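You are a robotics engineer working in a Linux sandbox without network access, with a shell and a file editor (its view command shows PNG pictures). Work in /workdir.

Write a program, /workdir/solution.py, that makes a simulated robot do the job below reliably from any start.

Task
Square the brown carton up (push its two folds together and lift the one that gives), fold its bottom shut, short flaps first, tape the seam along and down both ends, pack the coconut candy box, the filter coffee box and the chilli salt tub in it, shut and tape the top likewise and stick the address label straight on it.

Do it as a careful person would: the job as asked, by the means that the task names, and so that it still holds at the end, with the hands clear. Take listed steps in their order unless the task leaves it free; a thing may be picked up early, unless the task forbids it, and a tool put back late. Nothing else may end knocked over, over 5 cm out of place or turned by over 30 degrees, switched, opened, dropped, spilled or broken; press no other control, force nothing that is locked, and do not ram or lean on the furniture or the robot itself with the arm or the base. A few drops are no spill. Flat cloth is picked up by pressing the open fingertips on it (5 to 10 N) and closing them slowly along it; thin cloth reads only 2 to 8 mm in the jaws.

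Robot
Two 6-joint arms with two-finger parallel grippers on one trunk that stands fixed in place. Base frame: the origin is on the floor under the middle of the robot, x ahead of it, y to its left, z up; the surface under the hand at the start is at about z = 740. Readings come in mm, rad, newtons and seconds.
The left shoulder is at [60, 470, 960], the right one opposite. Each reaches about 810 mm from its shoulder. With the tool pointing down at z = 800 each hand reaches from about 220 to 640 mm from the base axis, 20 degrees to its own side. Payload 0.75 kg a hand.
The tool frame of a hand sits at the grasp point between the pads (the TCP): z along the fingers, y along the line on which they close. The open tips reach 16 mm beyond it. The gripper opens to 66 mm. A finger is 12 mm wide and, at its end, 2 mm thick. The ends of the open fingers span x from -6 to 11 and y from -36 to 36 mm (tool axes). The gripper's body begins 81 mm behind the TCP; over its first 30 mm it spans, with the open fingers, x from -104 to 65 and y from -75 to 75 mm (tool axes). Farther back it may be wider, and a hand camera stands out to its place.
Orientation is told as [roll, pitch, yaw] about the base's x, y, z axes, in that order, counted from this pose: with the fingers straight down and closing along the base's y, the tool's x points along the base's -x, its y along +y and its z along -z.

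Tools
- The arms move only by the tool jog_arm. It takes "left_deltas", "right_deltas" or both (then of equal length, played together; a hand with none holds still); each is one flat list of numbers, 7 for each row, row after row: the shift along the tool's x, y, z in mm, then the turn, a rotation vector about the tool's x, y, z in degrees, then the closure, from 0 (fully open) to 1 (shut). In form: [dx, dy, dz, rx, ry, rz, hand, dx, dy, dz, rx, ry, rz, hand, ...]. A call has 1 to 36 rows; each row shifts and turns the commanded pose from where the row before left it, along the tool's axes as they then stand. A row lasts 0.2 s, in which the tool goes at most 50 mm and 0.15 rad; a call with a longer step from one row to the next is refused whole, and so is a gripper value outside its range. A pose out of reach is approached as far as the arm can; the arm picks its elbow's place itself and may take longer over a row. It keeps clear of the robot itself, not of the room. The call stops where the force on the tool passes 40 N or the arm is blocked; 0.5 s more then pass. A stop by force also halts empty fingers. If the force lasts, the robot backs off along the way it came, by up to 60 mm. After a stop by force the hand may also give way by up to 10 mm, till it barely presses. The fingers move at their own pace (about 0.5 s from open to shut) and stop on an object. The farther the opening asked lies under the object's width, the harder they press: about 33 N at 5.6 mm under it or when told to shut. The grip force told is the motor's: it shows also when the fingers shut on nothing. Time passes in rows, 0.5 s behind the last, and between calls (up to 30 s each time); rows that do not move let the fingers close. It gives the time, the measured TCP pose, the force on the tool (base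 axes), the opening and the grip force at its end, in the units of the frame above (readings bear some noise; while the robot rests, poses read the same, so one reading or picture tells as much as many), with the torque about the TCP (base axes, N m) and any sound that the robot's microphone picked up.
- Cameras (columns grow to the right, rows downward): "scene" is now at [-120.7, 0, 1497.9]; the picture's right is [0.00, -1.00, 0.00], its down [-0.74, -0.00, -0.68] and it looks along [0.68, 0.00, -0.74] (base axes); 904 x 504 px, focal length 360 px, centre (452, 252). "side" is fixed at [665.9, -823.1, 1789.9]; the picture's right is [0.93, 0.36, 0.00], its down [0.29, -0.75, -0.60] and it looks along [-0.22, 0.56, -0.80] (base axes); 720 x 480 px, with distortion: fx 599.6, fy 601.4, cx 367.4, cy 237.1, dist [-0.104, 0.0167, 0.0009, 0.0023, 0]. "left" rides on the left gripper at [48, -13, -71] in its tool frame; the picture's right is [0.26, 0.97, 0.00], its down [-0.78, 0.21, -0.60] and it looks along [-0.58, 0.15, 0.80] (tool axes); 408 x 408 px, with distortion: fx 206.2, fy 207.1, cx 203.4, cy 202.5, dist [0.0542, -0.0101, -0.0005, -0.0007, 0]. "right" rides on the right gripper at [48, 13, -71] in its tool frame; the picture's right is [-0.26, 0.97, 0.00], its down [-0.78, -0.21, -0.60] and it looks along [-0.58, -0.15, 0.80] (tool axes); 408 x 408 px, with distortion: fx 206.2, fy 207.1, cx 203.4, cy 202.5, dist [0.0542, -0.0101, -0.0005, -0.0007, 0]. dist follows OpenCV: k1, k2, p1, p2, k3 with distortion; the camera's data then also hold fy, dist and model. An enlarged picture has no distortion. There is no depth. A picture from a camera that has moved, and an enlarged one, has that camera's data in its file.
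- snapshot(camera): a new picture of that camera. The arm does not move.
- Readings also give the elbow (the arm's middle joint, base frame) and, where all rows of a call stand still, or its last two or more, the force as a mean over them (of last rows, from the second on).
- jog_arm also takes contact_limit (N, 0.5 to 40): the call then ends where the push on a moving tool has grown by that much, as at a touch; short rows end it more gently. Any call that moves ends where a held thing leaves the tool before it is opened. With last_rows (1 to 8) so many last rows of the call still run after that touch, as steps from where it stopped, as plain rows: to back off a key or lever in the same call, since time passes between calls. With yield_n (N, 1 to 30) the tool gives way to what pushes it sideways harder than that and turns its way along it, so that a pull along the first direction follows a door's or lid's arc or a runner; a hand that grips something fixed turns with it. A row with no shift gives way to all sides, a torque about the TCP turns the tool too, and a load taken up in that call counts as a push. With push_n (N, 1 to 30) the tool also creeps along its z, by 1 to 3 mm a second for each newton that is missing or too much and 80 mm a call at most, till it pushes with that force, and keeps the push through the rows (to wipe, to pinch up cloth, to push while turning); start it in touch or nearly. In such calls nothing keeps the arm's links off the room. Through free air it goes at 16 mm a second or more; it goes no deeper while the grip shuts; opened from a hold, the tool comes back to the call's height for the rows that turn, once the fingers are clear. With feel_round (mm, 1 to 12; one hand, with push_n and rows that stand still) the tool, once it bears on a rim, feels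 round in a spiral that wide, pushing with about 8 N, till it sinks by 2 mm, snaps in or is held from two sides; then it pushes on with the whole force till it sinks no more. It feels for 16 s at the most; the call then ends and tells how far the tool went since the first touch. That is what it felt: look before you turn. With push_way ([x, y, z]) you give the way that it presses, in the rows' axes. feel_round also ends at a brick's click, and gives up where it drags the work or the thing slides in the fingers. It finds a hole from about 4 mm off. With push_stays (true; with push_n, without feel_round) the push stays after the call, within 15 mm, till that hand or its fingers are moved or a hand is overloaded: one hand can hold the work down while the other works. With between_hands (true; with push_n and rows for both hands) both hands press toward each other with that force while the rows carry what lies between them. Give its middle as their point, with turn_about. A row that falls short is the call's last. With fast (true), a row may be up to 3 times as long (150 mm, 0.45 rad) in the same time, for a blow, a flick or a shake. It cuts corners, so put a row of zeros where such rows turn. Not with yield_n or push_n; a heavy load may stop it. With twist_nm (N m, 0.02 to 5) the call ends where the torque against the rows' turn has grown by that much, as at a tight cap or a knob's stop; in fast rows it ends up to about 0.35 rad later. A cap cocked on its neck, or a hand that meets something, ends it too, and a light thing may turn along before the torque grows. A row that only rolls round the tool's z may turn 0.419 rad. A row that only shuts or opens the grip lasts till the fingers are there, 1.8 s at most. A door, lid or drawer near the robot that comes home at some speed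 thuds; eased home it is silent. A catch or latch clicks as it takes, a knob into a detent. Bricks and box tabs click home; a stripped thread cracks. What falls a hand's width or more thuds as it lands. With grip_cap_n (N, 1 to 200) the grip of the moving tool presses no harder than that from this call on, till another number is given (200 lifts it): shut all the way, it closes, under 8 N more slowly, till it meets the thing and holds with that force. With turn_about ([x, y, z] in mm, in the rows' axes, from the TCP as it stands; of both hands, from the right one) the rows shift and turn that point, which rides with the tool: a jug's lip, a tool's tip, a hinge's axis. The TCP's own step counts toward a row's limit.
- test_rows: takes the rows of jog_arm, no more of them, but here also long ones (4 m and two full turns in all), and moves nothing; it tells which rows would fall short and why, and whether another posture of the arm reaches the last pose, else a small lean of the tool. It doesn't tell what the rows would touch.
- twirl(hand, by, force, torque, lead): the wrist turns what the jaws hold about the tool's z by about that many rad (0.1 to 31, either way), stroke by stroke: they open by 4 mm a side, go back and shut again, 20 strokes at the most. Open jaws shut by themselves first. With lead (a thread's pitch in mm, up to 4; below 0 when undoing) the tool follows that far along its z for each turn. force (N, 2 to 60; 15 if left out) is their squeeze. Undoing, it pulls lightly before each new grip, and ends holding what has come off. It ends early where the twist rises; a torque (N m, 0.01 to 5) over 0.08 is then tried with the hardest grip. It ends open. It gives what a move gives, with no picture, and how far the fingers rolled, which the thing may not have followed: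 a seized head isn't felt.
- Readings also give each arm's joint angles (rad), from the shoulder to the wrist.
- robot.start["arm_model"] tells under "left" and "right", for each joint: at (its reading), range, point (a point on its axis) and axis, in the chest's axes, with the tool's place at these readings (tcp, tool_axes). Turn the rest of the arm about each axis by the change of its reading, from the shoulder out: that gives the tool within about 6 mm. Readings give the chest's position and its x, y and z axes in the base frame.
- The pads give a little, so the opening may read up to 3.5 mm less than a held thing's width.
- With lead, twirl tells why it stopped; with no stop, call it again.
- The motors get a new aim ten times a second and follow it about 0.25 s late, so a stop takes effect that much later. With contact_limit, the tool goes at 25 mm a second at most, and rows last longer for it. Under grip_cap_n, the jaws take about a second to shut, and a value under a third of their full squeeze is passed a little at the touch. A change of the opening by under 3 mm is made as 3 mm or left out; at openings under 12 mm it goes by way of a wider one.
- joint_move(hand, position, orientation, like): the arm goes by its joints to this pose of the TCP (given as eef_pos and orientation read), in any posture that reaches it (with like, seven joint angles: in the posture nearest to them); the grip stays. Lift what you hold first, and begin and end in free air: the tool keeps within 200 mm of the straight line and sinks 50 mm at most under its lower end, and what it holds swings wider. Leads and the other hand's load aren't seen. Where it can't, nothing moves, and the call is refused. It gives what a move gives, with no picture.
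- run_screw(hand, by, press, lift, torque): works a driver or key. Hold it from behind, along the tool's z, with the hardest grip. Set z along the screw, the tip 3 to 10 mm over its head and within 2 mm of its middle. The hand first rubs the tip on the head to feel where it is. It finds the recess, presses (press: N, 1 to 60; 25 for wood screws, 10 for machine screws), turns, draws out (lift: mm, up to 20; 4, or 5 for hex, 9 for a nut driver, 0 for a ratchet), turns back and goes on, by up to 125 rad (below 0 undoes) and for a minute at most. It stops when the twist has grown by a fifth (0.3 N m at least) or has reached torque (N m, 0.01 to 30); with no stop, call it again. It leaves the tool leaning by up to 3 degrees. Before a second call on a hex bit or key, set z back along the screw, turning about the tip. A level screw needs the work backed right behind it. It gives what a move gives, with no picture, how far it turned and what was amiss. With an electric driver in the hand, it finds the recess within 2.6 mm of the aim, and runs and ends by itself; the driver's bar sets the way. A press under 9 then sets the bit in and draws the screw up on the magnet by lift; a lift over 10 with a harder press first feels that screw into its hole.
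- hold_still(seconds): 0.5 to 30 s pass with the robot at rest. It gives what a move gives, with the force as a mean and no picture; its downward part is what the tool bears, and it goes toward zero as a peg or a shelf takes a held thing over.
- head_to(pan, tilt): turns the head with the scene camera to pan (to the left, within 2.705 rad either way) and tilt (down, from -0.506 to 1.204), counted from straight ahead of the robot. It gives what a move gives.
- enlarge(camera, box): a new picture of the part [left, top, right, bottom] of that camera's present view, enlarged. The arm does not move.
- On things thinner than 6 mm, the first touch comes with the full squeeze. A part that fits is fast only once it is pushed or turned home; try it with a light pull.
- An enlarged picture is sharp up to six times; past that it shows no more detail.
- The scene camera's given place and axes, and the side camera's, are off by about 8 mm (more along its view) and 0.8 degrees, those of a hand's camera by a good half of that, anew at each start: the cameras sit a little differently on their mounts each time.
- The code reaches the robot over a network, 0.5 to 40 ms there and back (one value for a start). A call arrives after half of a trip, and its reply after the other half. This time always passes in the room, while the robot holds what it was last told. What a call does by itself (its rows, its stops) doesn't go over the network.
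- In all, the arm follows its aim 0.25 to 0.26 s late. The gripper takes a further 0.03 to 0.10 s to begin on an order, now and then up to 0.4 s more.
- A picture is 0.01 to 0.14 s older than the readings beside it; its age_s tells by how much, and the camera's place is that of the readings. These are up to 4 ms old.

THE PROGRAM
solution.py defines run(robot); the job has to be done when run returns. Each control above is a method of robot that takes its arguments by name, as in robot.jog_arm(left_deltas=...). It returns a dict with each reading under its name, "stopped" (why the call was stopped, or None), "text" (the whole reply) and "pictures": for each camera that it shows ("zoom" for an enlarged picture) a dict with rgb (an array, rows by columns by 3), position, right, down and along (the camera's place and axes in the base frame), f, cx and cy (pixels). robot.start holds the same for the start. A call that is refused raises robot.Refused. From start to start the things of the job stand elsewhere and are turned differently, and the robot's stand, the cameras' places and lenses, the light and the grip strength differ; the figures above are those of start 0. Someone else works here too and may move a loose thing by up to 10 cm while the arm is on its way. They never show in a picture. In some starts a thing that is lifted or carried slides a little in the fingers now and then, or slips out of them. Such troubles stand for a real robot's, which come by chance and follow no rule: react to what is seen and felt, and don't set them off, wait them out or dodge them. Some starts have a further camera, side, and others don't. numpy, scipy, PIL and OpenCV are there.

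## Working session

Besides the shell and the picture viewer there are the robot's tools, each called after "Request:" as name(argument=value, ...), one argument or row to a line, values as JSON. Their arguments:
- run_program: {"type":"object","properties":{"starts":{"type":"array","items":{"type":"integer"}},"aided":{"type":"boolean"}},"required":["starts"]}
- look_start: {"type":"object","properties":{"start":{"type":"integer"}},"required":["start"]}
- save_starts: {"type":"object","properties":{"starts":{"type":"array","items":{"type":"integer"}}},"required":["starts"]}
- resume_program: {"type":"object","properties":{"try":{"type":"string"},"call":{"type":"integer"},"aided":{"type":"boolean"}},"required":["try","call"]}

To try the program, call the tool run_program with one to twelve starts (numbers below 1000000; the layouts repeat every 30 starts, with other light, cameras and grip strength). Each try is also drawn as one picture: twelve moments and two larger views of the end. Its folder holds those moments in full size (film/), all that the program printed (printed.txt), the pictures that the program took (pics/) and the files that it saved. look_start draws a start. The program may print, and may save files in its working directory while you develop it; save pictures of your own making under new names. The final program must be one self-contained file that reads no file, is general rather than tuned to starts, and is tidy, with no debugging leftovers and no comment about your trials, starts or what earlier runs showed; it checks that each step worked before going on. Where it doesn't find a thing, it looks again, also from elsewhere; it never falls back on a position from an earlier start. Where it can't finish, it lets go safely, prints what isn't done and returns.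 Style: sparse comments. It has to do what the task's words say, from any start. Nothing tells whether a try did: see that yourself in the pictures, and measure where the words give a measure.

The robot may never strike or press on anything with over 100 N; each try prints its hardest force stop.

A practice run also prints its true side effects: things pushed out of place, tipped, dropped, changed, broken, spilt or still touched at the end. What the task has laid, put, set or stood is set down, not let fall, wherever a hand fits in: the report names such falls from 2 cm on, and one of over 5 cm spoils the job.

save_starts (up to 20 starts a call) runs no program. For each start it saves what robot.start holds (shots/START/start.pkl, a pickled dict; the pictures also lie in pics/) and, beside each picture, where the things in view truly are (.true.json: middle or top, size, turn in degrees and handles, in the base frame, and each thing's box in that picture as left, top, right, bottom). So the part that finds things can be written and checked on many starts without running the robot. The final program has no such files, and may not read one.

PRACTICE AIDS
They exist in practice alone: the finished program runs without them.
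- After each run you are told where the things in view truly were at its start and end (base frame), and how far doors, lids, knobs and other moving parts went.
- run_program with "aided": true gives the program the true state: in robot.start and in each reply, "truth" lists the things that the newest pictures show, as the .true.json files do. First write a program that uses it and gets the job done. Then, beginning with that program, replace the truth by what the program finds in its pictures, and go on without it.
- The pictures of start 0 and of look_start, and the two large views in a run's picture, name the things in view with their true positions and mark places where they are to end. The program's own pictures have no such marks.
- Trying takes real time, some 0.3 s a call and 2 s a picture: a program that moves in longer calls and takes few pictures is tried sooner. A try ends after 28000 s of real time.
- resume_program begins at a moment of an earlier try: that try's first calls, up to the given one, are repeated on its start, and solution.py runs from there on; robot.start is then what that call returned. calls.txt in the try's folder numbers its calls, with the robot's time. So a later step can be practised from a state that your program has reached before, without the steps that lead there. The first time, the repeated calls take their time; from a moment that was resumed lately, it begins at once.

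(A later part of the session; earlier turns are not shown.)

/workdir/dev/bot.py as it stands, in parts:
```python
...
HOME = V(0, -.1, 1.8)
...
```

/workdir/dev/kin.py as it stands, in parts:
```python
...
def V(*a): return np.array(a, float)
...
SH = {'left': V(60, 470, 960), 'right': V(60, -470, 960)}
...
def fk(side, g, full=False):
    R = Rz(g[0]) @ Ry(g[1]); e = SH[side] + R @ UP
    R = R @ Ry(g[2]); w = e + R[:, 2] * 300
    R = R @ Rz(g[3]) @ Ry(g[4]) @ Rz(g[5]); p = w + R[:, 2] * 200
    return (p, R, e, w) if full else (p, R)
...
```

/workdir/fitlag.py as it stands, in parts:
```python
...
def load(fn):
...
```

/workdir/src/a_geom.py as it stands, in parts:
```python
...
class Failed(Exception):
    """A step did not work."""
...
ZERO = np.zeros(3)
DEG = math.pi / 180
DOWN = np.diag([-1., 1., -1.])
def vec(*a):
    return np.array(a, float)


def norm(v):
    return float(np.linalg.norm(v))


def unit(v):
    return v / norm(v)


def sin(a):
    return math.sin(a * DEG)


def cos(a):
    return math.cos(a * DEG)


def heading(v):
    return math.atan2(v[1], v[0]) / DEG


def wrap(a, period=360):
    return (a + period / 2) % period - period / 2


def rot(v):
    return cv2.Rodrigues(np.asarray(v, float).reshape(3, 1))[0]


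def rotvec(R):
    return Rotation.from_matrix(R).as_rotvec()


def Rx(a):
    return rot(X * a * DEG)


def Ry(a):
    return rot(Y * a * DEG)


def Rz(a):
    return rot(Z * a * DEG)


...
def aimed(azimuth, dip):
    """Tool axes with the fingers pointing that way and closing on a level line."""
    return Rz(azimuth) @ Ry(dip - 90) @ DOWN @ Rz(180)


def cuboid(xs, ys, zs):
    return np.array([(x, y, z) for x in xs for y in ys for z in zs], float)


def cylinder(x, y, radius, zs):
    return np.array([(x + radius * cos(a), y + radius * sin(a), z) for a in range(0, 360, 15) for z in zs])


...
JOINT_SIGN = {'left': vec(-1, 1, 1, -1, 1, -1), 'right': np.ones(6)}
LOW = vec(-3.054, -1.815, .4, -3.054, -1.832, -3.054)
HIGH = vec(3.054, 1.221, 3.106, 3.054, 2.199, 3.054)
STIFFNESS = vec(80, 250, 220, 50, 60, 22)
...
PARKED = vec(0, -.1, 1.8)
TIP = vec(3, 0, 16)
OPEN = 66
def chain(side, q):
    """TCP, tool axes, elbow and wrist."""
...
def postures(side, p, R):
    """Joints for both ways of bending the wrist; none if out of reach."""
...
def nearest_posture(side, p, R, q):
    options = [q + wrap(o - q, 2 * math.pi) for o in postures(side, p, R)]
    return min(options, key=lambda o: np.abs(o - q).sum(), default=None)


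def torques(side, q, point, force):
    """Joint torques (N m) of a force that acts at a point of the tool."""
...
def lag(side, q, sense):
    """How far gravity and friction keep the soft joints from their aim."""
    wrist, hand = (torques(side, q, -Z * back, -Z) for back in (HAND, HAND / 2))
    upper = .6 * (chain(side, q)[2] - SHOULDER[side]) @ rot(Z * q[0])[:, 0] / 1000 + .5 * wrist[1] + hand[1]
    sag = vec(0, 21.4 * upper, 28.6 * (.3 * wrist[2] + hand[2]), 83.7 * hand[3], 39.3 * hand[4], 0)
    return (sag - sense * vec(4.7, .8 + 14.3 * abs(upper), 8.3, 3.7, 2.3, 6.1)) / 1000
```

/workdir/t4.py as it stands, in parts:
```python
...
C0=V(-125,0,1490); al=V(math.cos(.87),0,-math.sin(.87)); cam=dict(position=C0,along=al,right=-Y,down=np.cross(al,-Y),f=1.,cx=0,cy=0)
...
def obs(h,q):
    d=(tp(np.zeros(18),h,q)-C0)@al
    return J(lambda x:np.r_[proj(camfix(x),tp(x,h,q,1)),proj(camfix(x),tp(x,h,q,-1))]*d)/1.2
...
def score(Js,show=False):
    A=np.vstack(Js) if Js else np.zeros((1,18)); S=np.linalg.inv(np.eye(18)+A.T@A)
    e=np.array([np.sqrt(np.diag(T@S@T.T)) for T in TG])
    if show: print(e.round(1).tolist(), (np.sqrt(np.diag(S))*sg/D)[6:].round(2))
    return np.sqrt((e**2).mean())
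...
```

```bash
cd /workdir; sed -i 's/return Rz(azimuth) @ Ry(dip - 90) @ DOWN @ Rz(180)/return Rz(azimuth) @ Ry(dip - 90) @ DOWN/' src/a_geom.py; cat > src/b_robot.py <<'E'


# ---------------------------------------------------------------- motion

class Way(namedtuple('Way', 'P R gap F', defaults=(None, None, None, ZERO))):
    """A waypoint: place of the working point, tool axes, opening and force to exert."""

    def moved(self, shift):
        return self._replace(P=self.P + shift)

    def pushing(self, force):
        return self._replace(F=force)

    def opened(self, gap):
        return self._replace(gap=gap)

    def after(self, last):
        return Way(*(old if new is None else new for new, old in zip(self, last)))

    def towards(self, end, rows):
        turn = rotvec(self.R.T @ end.R)
        return [Way(self.P + (end.P - self.P) * u, self.R @ rot(turn * u), end.gap, self.F + (end.F - self.F) * u)
                for u in np.arange(1, rows + 1) / rows]


class Arm:
    """One arm, in calibrated coordinates: `zero` is what its joint readings lack."""

    def __init__(self, rig, side, reply):
        self.rig, self.side = rig, side
        self.outward = Y if side == 'left' else -Y
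        self.zero, self.sense = np.zeros(6), np.zeros(6)
        self.point, self.load = TIP, (ZERO, ZERO)
        self.goal = Way(gap=OPEN)
        self.read(reply)
        self.resync()

    def read(self, reply):
        self.motors = np.delete(vec(*reply[self.side + '_joint angles']), 2) * JOINT_SIGN[self.side]
        self.told = (vec(*reply[self.side + '_eef_pos']),
                     Rotation.from_euler('xyz', reply[self.side + '_orientation']).as_matrix() @ DOWN)
        self.gap = reply[self.side + '_grip_width']

    def way_at(self, q):
        p, R = chain(self.side, q)[:2]
        return Way(p + R @ self.point, R, self.goal.gap)

    @property
    def now(self):
        return self.way_at(self.motors + self.zero)

    def resync(self):
        self.sent, self.plan, self.goal = self.told, self.motors + self.zero, self.now

    def work_with(self, point):
        self.goal = self.goal.moved(self.goal.R @ (point - self.point))
        self.point = point

    def rows_to(self, start, end, step, turn):
        shift = max(norm(end.P - start.P), norm(end.P - start.P - (end.R - start.R) @ self.point))
        return max(1, math.ceil(max(shift / step, norm(rotvec(start.R.T @ end.R)) / turn, norm(end.F - start.F) / 4)))

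    def room(self, q, ways):
        """The least room (rad) that the joints keep on the way from q through the waypoints."""
        least, last = 1, self.way_at(q)
        for way in ways:
            way = way.after(last)
            for w in last.towards(way, self.rows_to(last, way, 20, .07)):
                following = nearest_posture(self.side, w.P - w.R @ self.point, w.R, q)
                if following is None:
                    return -9
                least = min(least, (following - LOW).min(), (HIGH - following).min(), .7 - np.abs(following - q).max())
                q = following
            last = way
        return least

    def best_posture(self, ways):
        first = ways[0]
        options = [(self.room(q, ways), q) for q in postures(self.side, first.P - first.R @ self.point, first.R)]
        return max(options, key=lambda o: min(o[0], .3) - .01 * abs(o[1][3]), default=(-9, None))

    def row(self, way):
        """The next jog row; its aim leads the waypoint by what the soft joints will yield."""
        q = nearest_posture(self.side, way.P - way.R @ self.point, way.R, self.plan)
        if q is None or (q < LOW - .03).any() or (q > HIGH).any():
            raise Failed(f'the {self.side} arm cannot reach {way.P.round()}')
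        self.sense = np.clip(self.sense + (q - self.plan) / .01, -1, 1)
        self.plan, self.goal = q, way
        effort = torques(self.side, q, self.point, way.F) + torques(self.side, q, *self.load)
        p, R = chain(self.side, q - self.zero - lag(self.side, q, self.sense) + effort / STIFFNESS)[:2]
        p0, R0 = self.sent
        shift, turn = R0.T @ (p - p0), rotvec(R0.T @ R)
        shift, turn = shift / max(1, norm(shift) / 49.5), turn / max(1, norm(turn) / .148)
        self.sent = p0 + R0 @ shift, R0 @ rot(turn)
        return [float(v) for v in (*shift, *turn / DEG, 1 - way.gap / OPEN)]

    def go(self, *ways, **options):
        self.rig.play({self: ways}, **options)

    def shift(self, by, **options):
        self.go(Way(self.goal.P + by), **options)

    def grip(self, gap, **options):
        self.go(self.goal.opened(gap), hold=3, **options)

    def jump(self, q):
        p, R = chain(self.side, q - self.zero)[:2]
        reply = self.rig.call('joint_move', hand=self.side, position=p.tolist(),
                              orientation=Rotation.from_matrix(R @ DOWN).as_euler('xyz').tolist(),
                              like=np.insert((q - self.zero) * JOINT_SIGN[self.side], 2, 0).tolist())
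        if reply['stopped']:
            self.resync()
            raise Failed(f'the {self.side} arm was stopped: {reply["stopped"]}')
        self.sense = np.clip(self.sense + (q - self.plan) / .01, -1, 1)
        self.sent, self.plan, self.goal = (p, R), q, self.way_at(q)

    def park(self):
        if np.abs(self.plan[:3] - PARKED).max() > .05:
            self.jump(np.r_[PARKED, self.plan[3:]])

    def enter(self, ways):
        """Come from the parking place to the first waypoint, in a posture that can follow the others."""
        room, q = self.best_posture(ways)
        if room < 0:
            raise Failed(f'the {self.side} arm has no way through {[w.P.round().tolist() for w in ways]}')
        self.park()
        self.jump(np.r_[PARKED, q[3:]])
        self.jump(q)
        self.go(ways[0])


class Rig:
    """Both arms and the cameras."""

    def __init__(self, robot):
        self.robot = robot
        self.left, self.right = self.arms = [Arm(self, side, robot.start) for side in ('left', 'right')]
        self.camera_error = np.zeros(6)
        self.wide = self.table_colour = None

    def call(self, tool, **arguments):
        try:
            reply = getattr(self.robot, tool)(**arguments)
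        except self.robot.Refused as refusal:
            raise Failed(f'{tool} was refused: {refusal}') from None
        if 'left_eef_pos' in reply:
            for arm in self.arms:
                arm.read(reply)
        return reply

    def wait(self, seconds):
        self.call('hold_still', seconds=seconds)

    def play(self, paths, step=34, turn=.12, hold=0, **options):
        """Move the arms through equally many waypoints each, at most `step` and `turn` a row."""
        arms, last, rows = list(paths), [arm.goal for arm in paths], []
        for ways in zip(*paths.values()):
            ways = [way.after(old) for way, old in zip(ways, last)]
            count = max(arm.rows_to(old, way, step, turn) for arm, old, way in zip(arms, last, ways))
            rows += zip(*(old.towards(way, count) for old, way in zip(last, ways)))
            last = ways
        rows += [rows[-1]] * hold
        while rows:
            before = [(arm.plan, arm.goal, arm.sense, arm.sent) for arm in arms]
            try:
                deltas = {arm.side + '_deltas': [v for ways in rows[:36] for v in arm.row(ways[i])]
                          for i, arm in enumerate(arms)}
                stop = self.call('jog_arm', **deltas, **options)['stopped']
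            except Failed:
                for arm, state in zip(arms, before):
                    arm.plan, arm.goal, arm.sense, arm.sent = state
                raise
            if not stop:
                rows = rows[36:]
                continue
            for arm in arms:
                arm.resync()
            if 'left the tool' not in stop:
                raise Failed(stop)
            rest = rows[min(int(stop.split('row ')[1].split()[0].strip(':,')), len(rows) - 1):]
            return self.play(dict(zip(arms, zip(*rest))), step * 1.01, turn * 1.01, **options)

    def both(self, *pairs, **options):
        self.play(dict(zip(self.arms, zip(*pairs))), **options)

    def enter(self, pairs):
        for arm, ways in zip(self.arms, zip(*pairs)):
            arm.enter(ways)

    def park(self):
        for arm in self.arms:
            arm.park()

    def face(self, pan, tilt):
        self.call('head_to', pan=pan, tilt=tilt)
        self.wide = Sight(self.call('snapshot', camera='scene')['pictures']['scene'], self.camera_error)

    def look(self, P, height):
        """An enlarged scene picture about a place, `height` mm high there."""
        wide = self.wide
        rows, columns = wide.rgb.shape[:2]
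        half = vec(columns / rows, 1) * height * wide.scale(P) / 2
        u = wide.project(P)
        box = np.r_[np.maximum(u - half, 0), np.minimum(u + half, (columns, rows))]
        picture = self.call('enlarge', camera='scene', box=[int(v) for v in box])['pictures']['zoom']
        return Sight(picture, self.camera_error, self.table_colour)
E
cat > src/c_vision.py <<'E'


# ---------------------------------------------------------------- shapes

TABLE = 740
HALF_LENGTH, HALF_WIDTH, BOARD, FLAP = 110, 80, 3, 80
LONG_HINGE, SHORT_HINGE = 51, 47
STRAIGHT, SHUT = (0, 0, 0, 0), (90, 90, 90, 90)

GUN_HEIGHT = 769
GUN_HANDLE = cuboid((-153, -23), (-28, -6), (-16, 16))
GUN_ROLL = cylinder(35, 9, 54, (-24, 24))
GUN_DISC = cylinder(35, 9, 35, (-24, 24))
GUN_ROLLER = cylinder(140, -50, 12.5, (-26, 26))

LABEL_HEIGHT = 815
LABEL = cuboid((-57, 57), (-38, 38), (0,))

Good = namedtuple('Good', 'name colour length width height')
CANDY = Good('coconut candy box', 'green', 110, 50, 34)
COFFEE = Good('filter coffee box', 'red', 90, 52, 40)
TUB = Good('chilli salt tub', 'orange', 54, 54, 46)
GOODS = CANDY, COFFEE, TUB


class Pose(namedtuple('Pose', 'P R')):
    def at(self, x, y, z):
        return self.P + self.R @ vec(x, y, z)

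    def place(self, points):
        return self.P + points @ self.R.T

    @property
    def yaw(self):
        return heading(self.R[:, 1]) - 90


def good_shape(good):
    zs = -good.height / 2, good.height / 2
    if good is TUB:
        return cylinder(0, 0, good.width / 2, zs)
    return cuboid((-good.length / 2, good.length / 2), (-good.width / 2, good.width / 2), zs)


def carton_shape(corner, upper, lower):
    """The panels of the carton: y along its length, z along the tube; flaps in the order far, left, near, right."""
    across = vec(sin(corner), -cos(corner), 0) * HALF_WIDTH
    corners = [across - Y * HALF_LENGTH, across + Y * HALF_LENGTH, Y * HALF_LENGTH - across, -Y * HALF_LENGTH - across]
    panels = []
    for i, hinge in enumerate((LONG_HINGE, SHORT_HINGE) * 2):
        a, b = corners[i], corners[(i + 1) % 4]
        along = unit(b - a)
        out = vec(along[1], -along[0], 0)
        edge = np.array([a - along * 2, b + along * 2])
        panels.append(np.vstack([edge + Z * z + out * t for z in (hinge, -hinge) for t in (0, BOARD)]))
        edge = np.array([a + along * 2, b - along * 2])
        for up, fold in ((Z, upper[i]), (-Z, lower[i])):
            way, face = up * cos(fold) - out * sin(fold), out * cos(fold) + up * sin(fold)
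            panels.append(np.vstack([edge + up * hinge + way * r + face * t for r in (0, FLAP) for t in (0, BOARD)]))
    return np.array(panels)


def lying_shape(x, y, yaw, corner, tilt=0):
    """The carton on its side, by the middle of the wall that it lies on; tilt lifts it about its left fold."""
    R = Rz(yaw) @ Rx(-tilt)
    fold = vec(x, y, TABLE + BOARD) + Rz(yaw) @ Y * HALF_LENGTH
    centre = fold + R @ vec(0, -HALF_LENGTH - HALF_WIDTH * cos(corner), HALF_WIDTH * sin(corner))
    return Pose(centre, R @ Ry(-90)).place(carton_shape(corner, STRAIGHT, STRAIGHT))


def finger_shape(side, gap, length=1., margin=0.):
    tip = cuboid((-margin, 7 + margin), (-margin, 1.5 + margin), (16 + margin,))
    root = cuboid((-9 - margin, 15 + margin), (-margin, 10 + margin), (-8,))
    return (np.vstack([tip, tip + (root - tip) * length]) + Y * gap / 2) * vec(1, side, 1)


# ---------------------------------------------------------------- vision

class Sight:
    """A picture with its camera; colours are judged against the blue of the table."""

    def __init__(self, picture, error, table_colour=None):
        self.rgb, self.picture = picture['rgb'], picture
        self.focal, self.centre = picture['f'], vec(picture['cx'], picture['cy'])
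        self.table_colour, self.classes = table_colour, None
        self.correct(error)

    def correct(self, error):
        axes = np.array([self.picture[k] for k in ('right', 'down', 'along')], float)
        self.origin, self.axes = vec(*self.picture['position']) + error[:3] @ axes, rot(error[3:]) @ axes

    def project(self, P):
        d = (P - self.origin) @ self.axes.T
        return self.centre + self.focal * d[..., :2] / d[..., 2:]

    def scale(self, P):
        return self.focal / ((P - self.origin) @ self.axes[2])

    def ground(self, u, z):
        ray = np.concatenate([(u - self.centre) / self.focal, np.ones_like(u[..., :1])], -1) @ self.axes
        return self.origin + ray * (z - self.origin[2]) / ray[..., 2:]

    def colour(self, *names):
        if self.classes is None:
            logs = np.log(cv2.GaussianBlur(self.rgb.astype(np.float32), (0, 0), .8) + 4)
            if self.table_colour is None:
                bluish = logs[..., 2] - logs[..., 0] > .2
                self.table_colour = np.median(logs[bluish], 0) if bluish.any() else np.log(vec(94, 117, 140))
            r, light, b = np.moveaxis(logs - self.table_colour, -1, 0)
            r, b = r - light, b - light
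            dull = (r > .08) & (r < .55) & (b > -.62) & (b < -.08)
            self.classes = {
                'table': (b - r > -.28) & (r > -.2),
                'green': (r < .02) & (b < -.42),
                'red': (r > 1) & (b > -.85),
                'orange': (r > .74) & (b < -.95),
                'amber': (r > .5) & (r < .76) & (b < -1),
                'card': (r > .38) & (r < .74) & (b > -1) & (b < np.where(light > -.5, -.48, -.64)),
                'floor': (r > .68) & (r < 1) & (b > -.68),
                'white': dull & (r < .38) & (b > -.48) & (light > .25),
                'black': dull & (light < -.42)}
        return np.any([self.classes[name] for name in names], 0)

    def blobs(self, mask, z, least):
        """Patches of at least that many mm2 at height z, largest first: (area, points on that plane)."""
        mask = cv2.morphologyEx(mask.astype(np.uint8), cv2.MORPH_OPEN, np.ones((3, 3)))
        found = []
        for contour in cv2.findContours(mask, cv2.RETR_EXTERNAL, cv2.CHAIN_APPROX_NONE)[0]:
            points = self.ground(contour[:, 0].astype(float), z)
            area = cv2.contourArea(points[:, :2].astype(np.float32))
            if area > least:
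                found.append((area, points))
        return sorted(found, key=lambda blob: -blob[0])

    def draw(self, parts, shrink=1, size=None, corner=0):
        """The silhouette of convex parts, 0 to 1."""
        mask = np.zeros(size or [n // shrink for n in self.rgb.shape[:2]], np.uint8)
        for part in parts:
            u = (self.project(part) + .5) / shrink - .5 - corner
            cv2.fillConvexPoly(mask, cv2.convexHull((u * 16).astype(np.int32)), 255, cv2.LINE_AA, 4)
        return mask.astype(np.float32) / 255

    def share(self, parts, *names):
        """Which part of the silhouette has one of these colours."""
        mask = self.draw(parts)
        return float((mask * self.colour(*names)).sum() / max(mask.sum(), 1))

    def fit(self, layers, starts, steps, rounds=5, doubt=None):
        """Find the parameters for which the silhouettes cover most of their own colours and least of others.

        layers: (parameters -> convex parts, own colours, other colours). doubt: how far the parameters may
        lie from the start. Gives the parameters and how well they fit, 1 at best.
        """
        size = tuple(n // 2 for n in self.rgb.shape[1::-1])
        weights = [cv2.resize(self.colour(*own).astype(np.float32) - self.colour(*other), size,
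                              interpolation=cv2.INTER_AREA).ravel() for _, own, other in layers]

        def gain(x, start):
            total = sum(self.draw(shape(*x), 2).ravel() @ w for (shape, _, _), w in zip(layers, weights))
            return total if doubt is None else total - 20 * (((x - start) / doubt) ** 2).sum()

        def climb(x, start, steps, rounds):
            best, moves = gain(x, start), list(np.diag(steps))
            for _ in range(rounds):
                for _ in range(12):
                    origin = x
                    for move in moves + [None]:
                        move = x - origin if move is None else move
                        for sign in (1, -1):
                            while move.any() and (value := gain(x + sign * move, start)) > best:
                                x, best = x + sign * move, value
                    if x is origin:
                        break
                moves = [move / 2 for move in moves]
            return best, x, start

        steps = vec(*steps)
        _, x, start = max((climb(vec(*s), vec(*s), steps, 1) for s in starts), key=lambda o: o[0])
        x = climb(x, start, steps / 2, rounds - 1)[1]
        masks = [self.draw(shape(*x), 2).ravel() for shape, _, _ in layers]
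        known = sum(m @ np.abs(w) for m, w in zip(masks, weights))
        return x, float(sum(m @ w for m, w in zip(masks, weights)) / max(known, .4 * sum(m.sum() for m in masks), 1))

    def fingertips(self, way, reach):
        """Where the two fingertips of a hand at about `way` show: (side, pixel) for those seen clearly."""
        hand = Pose(way.P - way.R @ TIP, way.R)
        bright = cv2.GaussianBlur(self.rgb, (0, 0), 1).max(2).astype(np.float32)
        dark = 1 / (1 + np.exp((bright - .62 * min(np.percentile(bright, 70), 170)) / 6))
        scale = self.scale(way.P)
        n, span = int(36 * scale), int(reach * scale)
        scores, expected = [], []
        for side in (1, -1):
            u = self.project(hand.at(TIP[0], side * way.gap / 2, TIP[2]))
            finger, halo, longer = (self.draw([hand.place(finger_shape(side, way.gap, *size))], 1, (2 * n + 1,) * 2, u - n)
                                    for size in ((1, 0), (.9, 3.5), (1.8, 0)))
            halo *= 1 - longer
            patch = cv2.getRectSubPix(dark, (2 * (n + span) + 1,) * 2, tuple(u))
            scores.append(cv2.matchTemplate(patch, finger / finger.sum() - halo / halo.sum(), cv2.TM_CCORR))
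            expected.append(u)
        slack = np.ones((int(8 * scale) | 1,) * 2, np.uint8)
        near = np.zeros_like(scores[0])
        near[cv2.minMaxLoc(sum(cv2.dilate(s, slack) for s in scores))[3][::-1]] = 1
        peaks = [cv2.minMaxLoc(s * cv2.dilate(near, slack)) for s in scores]
        return [(side, u + peak[3] - span) for side, u, peak in zip((1, -1), expected, peaks) if peak[1] > .78]


BEHIND_CARD = 'table', 'white', 'floor', 'green', 'red', 'orange'


def middle(points):
    return vec(*cv2.minAreaRect(points[:, :2].astype(np.float32))[0])


def find_lying(sight, guess, free):
    """The carton on its side: x, y, yaw, corner angle, tilt; `free` says which of them are sought."""
    def shape(*x):
        full = vec(*guess[0])
        full[free] = x
        return lying_shape(*full)

    x, quality = sight.fit([(shape, ['card'], BEHIND_CARD)], [vec(*g)[free] for g in guess], vec(8, 8, 4, 6, 3)[free])
    if quality < .9:
        raise Failed('the carton is not seen lying on the table')
    found = vec(*guess[0])
    found[free] = x
    return found


def find_flat(sight):
    for _, points in sight.blobs(sight.colour('card'), TABLE + 9, 40000):
        x, y = middle(points)
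        guess = [(*(vec(x, y, 0) + Rz(yaw) @ Y * HALF_WIDTH)[:2], yaw, 2, 0) for yaw in (-50, -25, 0, 25, 50)]
        return find_lying(sight, guess, [0, 1, 2])[:3]
    raise Failed('the flat carton is not seen')


def find_good(sight, good, wanted):
    """wanted: tells whether a place (x, y) can be the good's."""
    z = TABLE + good.height / 2
    points = good_shape(good)
    mask = cv2.morphologyEx(sight.colour(good.colour).astype(np.uint8), cv2.MORPH_CLOSE, np.ones((5, 5)))
    for _, outline in sight.blobs(mask, z, .3 * good.length * good.width):
        if not wanted(middle(outline)):
            continue
        yaws = (0,) if good is TUB else (0, 30, 60, 90, 120, 150)
        layer = (lambda x, y, yaw: [Pose(vec(x, y, z), Rz(yaw)).place(points)], [good.colour], ['table'])
        (x, y, yaw), quality = sight.fit([layer], [(*middle(outline), yaw) for yaw in yaws], (4, 4, 8 * (good is not TUB)))
        if quality > .88:
            return Pose(vec(x, y, z), Rz(wrap(yaw, 180)))
    raise Failed(f'the {good.name} is not seen')


def find_gun(sight):
    def pose(x, y, yaw):
        return Pose(vec(x, y, GUN_HEIGHT) - Rz(yaw) @ vec(35, 9, 0), Rz(yaw))

    layers = [(lambda *x: [pose(*x).place(GUN_HANDLE)], ['red'], ['table', 'floor']),
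              (lambda *x: [pose(*x).place(GUN_ROLL)], ['amber', 'red'], ['table'])]
    for _, outline in sight.blobs(sight.colour('amber', 'red'), GUN_HEIGHT + 24, 7000):
        if sight.share([outline], 'amber') < .1:
            continue
        seen = sight.blobs(sight.colour('amber') & (sight.draw([outline]) > 0), GUN_HEIGHT, 500)
        starts = [(*middle(points), yaw) for _, points in seen[:1] for yaw in range(-60, 91, 15)]
        if starts:
            x, quality = sight.fit(layers, starts, (6, 6, 4))
            if quality > .85:
                return pose(*x)
    raise Failed('the tape gun is not seen')


def find_label(sight, z, wanted):
    mask = cv2.morphologyEx(sight.colour('white').astype(np.uint8), cv2.MORPH_CLOSE, np.ones((7, 7)))
    for area, outline in sight.blobs(mask, z, 5000):
        centre, size, angle = cv2.minAreaRect(outline[:, :2].astype(np.float32))
        if abs(max(size) - 114) < 14 and abs(min(size) - 76) < 10 and wanted(vec(*centre)):
            return Pose(vec(*centre, z), Rz(wrap(angle + 90 * (size[1] > size[0]), 180)))
    raise Failed('the label is not seen')


def find_table_edge(sight):
    """The x of the table's near edge in front of the robot."""
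    xs, ys = np.mgrid[150:500:2., -380:0:10.]
    u = sight.project(np.dstack([xs, ys, np.full_like(xs, TABLE)])).astype(np.float32)
    blue = cv2.remap(sight.colour('table').astype(np.uint8), u[..., 0], u[..., 1], cv2.INTER_NEAREST)
    solid = cv2.erode(blue, np.ones((3, 1), np.uint8))
    edges = xs[solid.argmax(0), 0][solid.any(0)]
    if not len(edges):
        raise Failed('the table is not seen')
    return float(np.percentile(edges, 15))
E
cat > t8.py <<'E'
import pickle,time
exec(open('src/a_geom.py').read()+open('src/b_robot.py').read()+open('src/c_vision.py').read())
np.set_printoptions(precision=1,suppress=True)
for s in (16,3,8,21):
    d=f'runs/049_start{s}/'; out,ref,T,cams,am=pickle.load(open(d+'cal.pkl','rb'))
    S=[Sight(dict(c,rgb=cv2.imread(d+c['name']+'.png')[...,::-1].copy()),np.zeros(6)) for n,c in ref[:3]]
    def tr(f,*a):
        t=time.time()
        try: r=f(*a)
        except Failed as e: r=e
        if isinstance(r,Pose): r=(r.P,round(heading(r.R[:,0]),1))
        return r,round(time.time()-t,1)
    tt=lambda n:(T[n]['centre'],T[n]['yaw'])
    print(s,'flat',tr(find_flat,S[1]),tt('brown carton'),'edge',tr(find_table_edge,S[1]))
    for g in GOODS: print('  ',g.name,tr(find_good,S[0],g,lambda p:True),tt(g.name))
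    print('   gun',tr(find_gun,S[2]),tt('red tape gun')); print('   label',tr(find_label,S[0],815,lambda p:True),tt('address label'))
E
python3 t8.py
```

```text
16 flat (array([ 450.6, -114. ,    0.5]), 0.3) ([450.0, -120.0, 742.0], -90.0) edge (252.0, 0.0)
   coconut candy box (Failed('the coconut candy box is not seen'), 0.1) ([414.0, 209.0, 757.0], 0.0)
   filter coffee box (Failed('the filter coffee box is not seen'), 0.0) ([431.0, 281.0, 760.0], 179.0)
   chilli salt tub (Failed('the chilli salt tub is not seen'), 0.0) ([314.0, 302.0, 763.0], 32.0)
   gun (Failed('the tape gun is not seen'), 0.1) ([469.0, -536.0, 769.0], 10.0)
   label ((array([551.7, 166.6, 815. ]), 0.5), 0.0) ([555.0, 160.0, 815.0], -90.0)
3 flat (array([ 451. , -108.8,   27.8]), 0.3) ([445.0, -114.0, 742.0], -63.0) edge (254.0, 0.0)
   coconut candy box (Failed('the coconut candy box is not seen'), 0.1) ([481.0, 100.0, 757.0], 166.0)
   filter coffee box (Failed('the filter coffee box is not seen'), 0.0) ([428.0, 319.0, 760.0], -73.0)
   chilli salt tub (Failed('the chilli salt tub is not seen'), 0.0) ([354.0, 140.0, 763.0], -51.0)
   gun ((array([ 541.5, -438.3,  769. ]), 3.5), 0.1) ([529.0, -446.0, 769.0], 3.0)
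   label ((array([549.2, 242.7, 815. ]), -12.0), 0.0) ([552.0, 235.0, 815.0], -103.0)
8 flat (array([462.8, -66.9,   0. ]), 0.2) ([450.0, -70.0, 742.0], -90.0) edge (260.0, 0.0)
   coconut candy box (Failed('the coconut candy box is not seen'), 0.0) ([340.0, 183.0, 757.0], -98.0)
   filter coffee box ((array([418.9, 378. , 760. ]), -29.5), 0.0) ([407.0, 370.0, 760.0], 150.0)
   chilli salt tub (Failed('the chilli salt tub is not seen'), 0.0) ([477.0, 95.0, 763.0], -31.0)
   gun ((array([ 483.2, -484.9,  769. ]), 9.5), 0.1) ([469.0, -486.0, 769.0], 10.0)
   label ((array([568.4, 216.9, 815. ]), 0.2), 0.0) ([555.0, 210.0, 815.0], -90.0)
21 flat (array([ 435.3, -119.3,    0. ]), 0.2) ([450.0, -120.0, 742.0], -90.0) edge (236.0, 0.0)
   coconut candy box (Failed('the coconut candy box is not seen'), 0.0) ([370.0, 60.0, 757.0], 0.0)
   filter coffee box ((array([346.9, 147.3, 760. ]), 0.0), 0.0) ([360.0, 145.0, 760.0], 0.0)
   chilli salt tub ((array([301.4, 316.7, 763. ]), 0.0), 0.0) ([314.0, 313.0, 763.0], 159.0)
   gun ((array([ 453.6, -535.1,  769. ]), 9.2), 0.1) ([469.0, -536.0, 769.0], 10.0)
   label ((array([541.8, 160.9, 815. ]), -0.2), 0.0) ([555.0, 160.0, 815.0], -90.0)
```

```bash
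cd /workdir; cat > dev/viz.py <<'E'
PAL={'table':(60,60,200),'green':(0,255,0),'red':(255,0,0),'orange':(255,140,0),'amber':(255,255,0),'card':(160,120,70),'floor':(120,0,90),'white':(255,255,255),'black':(0,0,0)}
def classes(S):
    im=np.full(S.rgb.shape,128,np.uint8)
    for k,c in PAL.items(): im[S.colour(k)]=c
    return im
def outline(S,parts,im=None,col=(0,255,0)):
    im=S.rgb.copy() if im is None else im
    for p in parts: cv2.polylines(im,[cv2.convexHull((S.project(p)*16).astype(np.int32))],True,col,1,cv2.LINE_AA,4)
    return im
def tile(ims,cols,w=740,fn='v/a.png'):
    ims=[cv2.resize(i,(w,w*504//904),interpolation=cv2.INTER_AREA) for i in ims]; ims+=[ims[0]*0]*(-len(ims)%cols)
    cv2.imwrite(fn,np.vstack([np.hstack(ims[i:i+cols]) for i in range(0,len(ims),cols)])[...,::-1])
E
cat > t9.py <<'E'
import pickle,time
exec(open('src/a_geom.py').read()+open('src/b_robot.py').read()+open('src/c_vision.py').read()+open('dev/viz.py').read())
ims=[]
for s,k in ((16,0),(16,2),(3,0),(8,0)):
    d=f'runs/049_start{s}/'; out,ref,T,cams,am=pickle.load(open(d+'cal.pkl','rb')); c=ref[k][1]
    S=Sight(dict(c,rgb=cv2.imread(d+c['name']+'.png')[...,::-1].copy()),np.zeros(6)); ims+=[classes(S)]
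tile(ims,2)
E
python3 t9.py
```

```text
(no output)
```

View /workdir/v/a.png

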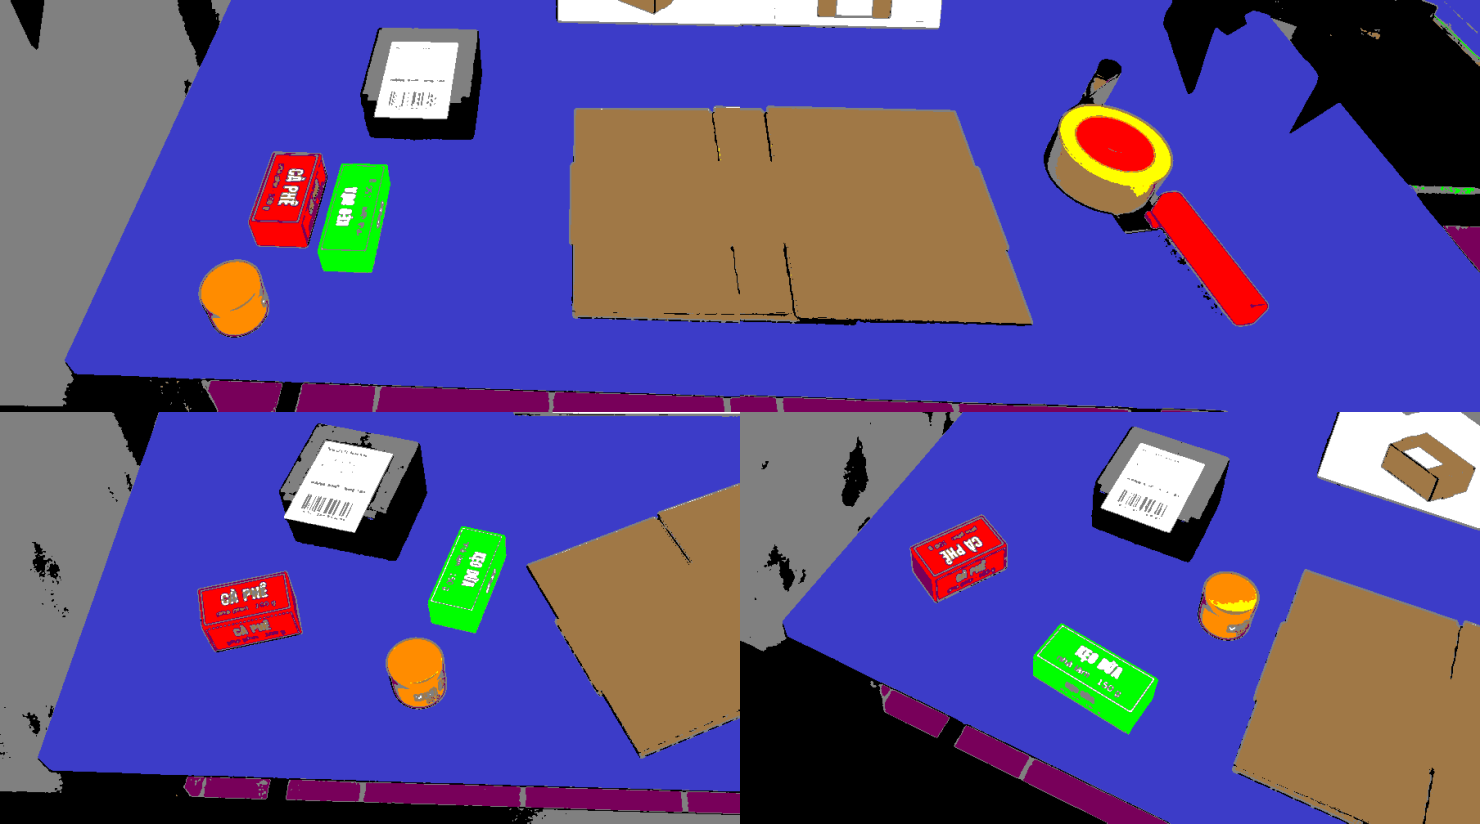

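```bash
cd /workdir; python3 - <<'E'
s=open('src/c_vision.py').read()
a=s.index("    def draw(self"); b=s.index("    def share(")
s=s[:a]+'''    def draw(self, parts, size=None, corner=0, zoom=1):
        """The silhouette of convex parts, in the picture or in a window of it."""
        mask = np.zeros(size or self.rgb.shape[:2], np.uint8)
        for part in parts:
            u = (self.project(part) - corner) * zoom
            cv2.fillConvexPoly(mask, cv2.convexHull((u * 16).astype(np.int32)), 1, cv2.LINE_8, 4)
        return mask.astype(np.float32)

'''+s[b:]
a=s.index("        size = tuple(n // 2"); b=s.index("        def climb(")
s=s[:a]+'''        u = self.project(np.vstack([part for shape, _, _ in layers for s in starts for part in shape(*s)]))
        margin = 20 + .15 * np.ptp(u, axis=0).max()
        corner, extent = u.min(0) - margin, np.ptp(u, axis=0) + 2 * margin
        zoom = 360 / math.sqrt(extent.prod())
        size = tuple(int(n) for n in extent * zoom)
        weights = [cv2.warpAffine(self.colour(*own).astype(np.float32) - self.colour(*other),
                                  np.c_[np.eye(2), -corner] * zoom, size).ravel() for _, own, other in layers]

        def masks(x):
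            return [self.draw(shape(*x), size[::-1], corner, zoom).ravel() for shape, _, _ in layers]

        def gain(x, start):
            total = sum(m @ w for m, w in zip(masks(x), weights))
            return total if doubt is None else total - 20 * (((x - start) / doubt) ** 2).sum()

'''+s[b:]
a=s.index("        masks = [self.draw(shape(*x), 2)"); b=s.index("    def fingertips(")
s=s[:a]+'''        right, known, area = np.sum([(m @ w, m @ np.abs(w), m.sum()) for m, w in zip(masks(x), weights)], 0)
        return x, float(right / max(known, .3 * area, 1))

'''+s[b:]
s=s.replace("finger_shape(side, way.gap, *size))], 1, (2 * n + 1,) * 2, u - n)","finger_shape(side, way.gap, *size))], (2 * n + 1,) * 2, u - n)")
open('src/c_vision.py','w').write(s)
E
python3 t8.py
```

```text
16 flat (array([ 450.6, -114.5,    0.5]), 0.3) ([450.0, -120.0, 742.0], -90.0) edge (252.0, 0.0)
   coconut candy box ((array([411.5, 214.5, 757. ]), 1.0), 0.0) ([414.0, 209.0, 757.0], 0.0)
   filter coffee box ((array([427.2, 286.1, 760. ]), 0.5), 0.0) ([431.0, 281.0, 760.0], 179.0)
   chilli salt tub ((array([311.3, 306.8, 763. ]), 0.0), 0.0) ([314.0, 302.0, 763.0], 32.0)
   gun ((array([ 475.3, -529.4,  769. ]), 10.0), 0.1) ([469.0, -536.0, 769.0], 10.0)
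   label ((array([551.7, 166.6, 815. ]), 0.5), 0.0) ([555.0, 160.0, 815.0], -90.0)
3 flat (array([ 450.2, -108.4,   28. ]), 0.3) ([445.0, -114.0, 742.0], -63.0) edge (254.0, 0.0)
   coconut candy box ((array([480.9, 107. , 757. ]), -12.0), 0.0) ([481.0, 100.0, 757.0], 166.0)
   filter coffee box ((array([423.7, 324.8, 760. ]), -71.0), 0.0) ([428.0, 319.0, 760.0], -73.0)
   chilli salt tub ((array([354.5, 145.2, 763. ]), 0.0), 0.0) ([354.0, 140.0, 763.0], -51.0)
   gun ((array([ 543.3, -439. ,  769. ]), 3.5), 0.1) ([529.0, -446.0, 769.0], 3.0)
   label ((array([549.2, 242.7, 815. ]), -12.0), 0.0) ([552.0, 235.0, 815.0], -103.0)
8 flat (array([462.3, -66.4,   0. ]), 0.2) ([450.0, -70.0, 742.0], -90.0) edge (260.0, 0.0)
   coconut candy box ((array([350.8, 189.7, 757. ]), 82.0), 0.0) ([340.0, 183.0, 757.0], -98.0)
   filter coffee box ((array([418.1, 378. , 760. ]), -30.0), 0.0) ([407.0, 370.0, 760.0], 150.0)
   chilli salt tub ((array([490.1, 100.9, 763. ]), 0.0), 0.0) ([477.0, 95.0, 763.0], -31.0)
   gun ((array([ 483. , -484.4,  769. ]), 10.0), 0.1) ([469.0, -486.0, 769.0], 10.0)
   label ((array([568.4, 216.9, 815. ]), 0.2), 0.0) ([555.0, 210.0, 815.0], -90.0)
21 flat (array([ 435.8, -118.8,   -0.2]), 0.3) ([450.0, -120.0, 742.0], -90.0) edge (236.0, 0.0)
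   coconut candy box ((array([357.1,  62.4, 757. ]), 0.0), 0.0) ([370.0, 60.0, 757.0], 0.0)
   filter coffee box ((array([346.4, 147.3, 760. ]), 0.0), 0.0) ([360.0, 145.0, 760.0], 0.0)
   chilli salt tub ((array([301.9, 316.7, 763. ]), 0.0), 0.0) ([314.0, 313.0, 763.0], 159.0)
   gun ((array([ 453.7, -535.3,  769. ]), 9.5), 0.1) ([469.0, -536.0, 769.0], 10.0)
   label ((array([541.8, 160.9, 815. ]), -0.2), 0.0) ([555.0, 160.0, 815.0], -90.0)
```

```bash
cd /workdir; python3 - <<'E' | sed 's/np.[a-z0-9]*//g'
src=open('t4.py').read(); exec(src[:src.index('rng=np')])
BODY=np.array([(0,75,-75),(0,-75,-75),(0,75,-97),(0,-75,-97),(-110,0,-96),(-110,0,-138),(65,0,-72),(65,0,-92),(0,36,16),(0,-36,16),(0,0,-200)])
M=V(-1,1,1,-1,1,-1)
def safe(q):
    p,R=fk('right',q); pts=p+BODY@R.T
    return pts[:,2].min()>840 and (pts[pts[:,2]<1080][:,0]<545).all() and (pts[pts[:,2]<900][:,0]>240).all() and pts[:,0].min()>200
def path(a,b): return all(safe(a+(b-a)*u) for u in np.linspace(0,1,12))
rng=np.random.default_rng(1); cand=[]
while len(cand)<500:
    h='right'; P=V(rng.uniform(280,460),rng.uniform(-400,200),rng.uniform(860,1050)); az=rng.uniform(-180,180); inc=rng.uniform(0,80); roll=rng.uniform(-90,90)
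    q,R,pts=pose(h,P,az,inc,roll)
    if q is None: continue
    q=q.round(1)
    if not safe(q) or abs(q[5])>1.8 or abs(q[3])>1.9: continue
    p,R,e,w=fk(h,q,True); P=p+R@TIP; v=unit(P-C0)
    if abs(v@R[:,2])>.45 or abs(v@R[:,1])>.45: continue
    Q=C0+(P-C0)*750/(1490-P[2])
    if Q[0]>620 or abs(Q[1])>400 or Q[0]<370: continue
    arm=np.array([e+(w-e)*u for u in np.linspace(0,1,6)]+[SH[h]+(e-SH[h])*u for u in (.5,.8)]+[p+R@V(-70,0,-117)])-P
    if np.linalg.norm(np.cross(arm,v),axis=1).min()<110: continue
    cand.append((q,P,np.vstack([obs('right',q),obs('left',q*M)])))
Js=[]; ch=[]
for k in range(8):
    c=min(cand,key=lambda c:score(Js+[c[-1]])); Js.append(c[-1]); ch.append(c); cand=[d for d in cand if np.abs(d[0]-c[0]).max()>.25]; print(c[0],c[1].round(),'%.2f'%score(Js))
score(Js,1)
import itertools
Q=[c[0] for c in ch]; ok={(i,j):path(Q[i],Q[j]) for i in range(8) for j in range(8)}
h0=[path(np.r_[HOME,q[3:]],q) for q in Q]; print(h0)
best=min((sum(np.abs(Q[a]-Q[b]).max() for a,b in zip(o,o[1:])),o) for o in itertools.permutations(range(8)) if h0[o[0]] and h0[o[-1]] and all(ok[a,b] for a,b in zip(o,o[1:])))
print(best,[tuple(Q[i].tolist()) for i in best[1]])
E
```

```text
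[ 0.7  0.8  1.3 -1.9 -1.2  0.2] [361.  31. 878.] 5.56
[ 0.   0.4  2.8 -0.8 -1.5 -0.8] [ 364. -317.  887.] 3.47
[ 1.   0.7  1.6 -0.7 -0.8  0.2] [330. 134. 936.] 2.18
[ 0.4  0.1  1.8  0.6  1.6 -1.8] [ 299. -239.  987.] 1.65
[ 1.   0.9  0.8  1.2  1.  -1.8] [284. 190. 978.] 1.43
[ 0.1 -0.2  2.4 -1.7 -1.3 -0.1] [ 313. -238. 1032.] 1.29
[-0.1  0.5  1.9 -1.9 -1.5 -0.2] [ 439. -303.  913.] 1.17
[ 1.   0.9  1.1 -1.3 -1.  -0.1] [278. 190. 969.] 1.09
[[1.2, 0.8, 1.3], [1.4, 1.1, 1.0], [1.2, 1.1, 1.0], [1.1, 0.5, 1.5], [1.4, 1.1, 1.3], [1.1, 1.1, 0.8], [1.2, 1.2, 0.9], [1.3, 0.9, 1.2], [1.1, 1.1, 0.6], [0.8, 0.8, 0.8]] [0.11 0.18 0.25 0.19 0.15 1.19 0.11 0.18 0.25 0.19 0.15 1.19]
[True, True, True, True, True, True, True, True]
((6.6), (1, 5, 6, 0, 7, 2, 4, 3)) [(0.0, 0.4, 2.8, -0.8, -1.5, -0.8), (0.1, -0.2, 2.4, -1.7, -1.3, -0.1), (-0.1, 0.5, 1.9, -1.9, -1.5, -0.2), (0.7, 0.8, 1.3, -1.9, -1.2, 0.2), (1.0, 0.9, 1.1, -1.3, -1.0, -0.1), (1.0, 0.7, 1.6, -0.7, -0.8, 0.2), (1.0, 0.9, 0.8, 1.2, 1.0, -1.8), (0.4, 0.1, 1.8, 0.6, 1.6, -1.8)]
```

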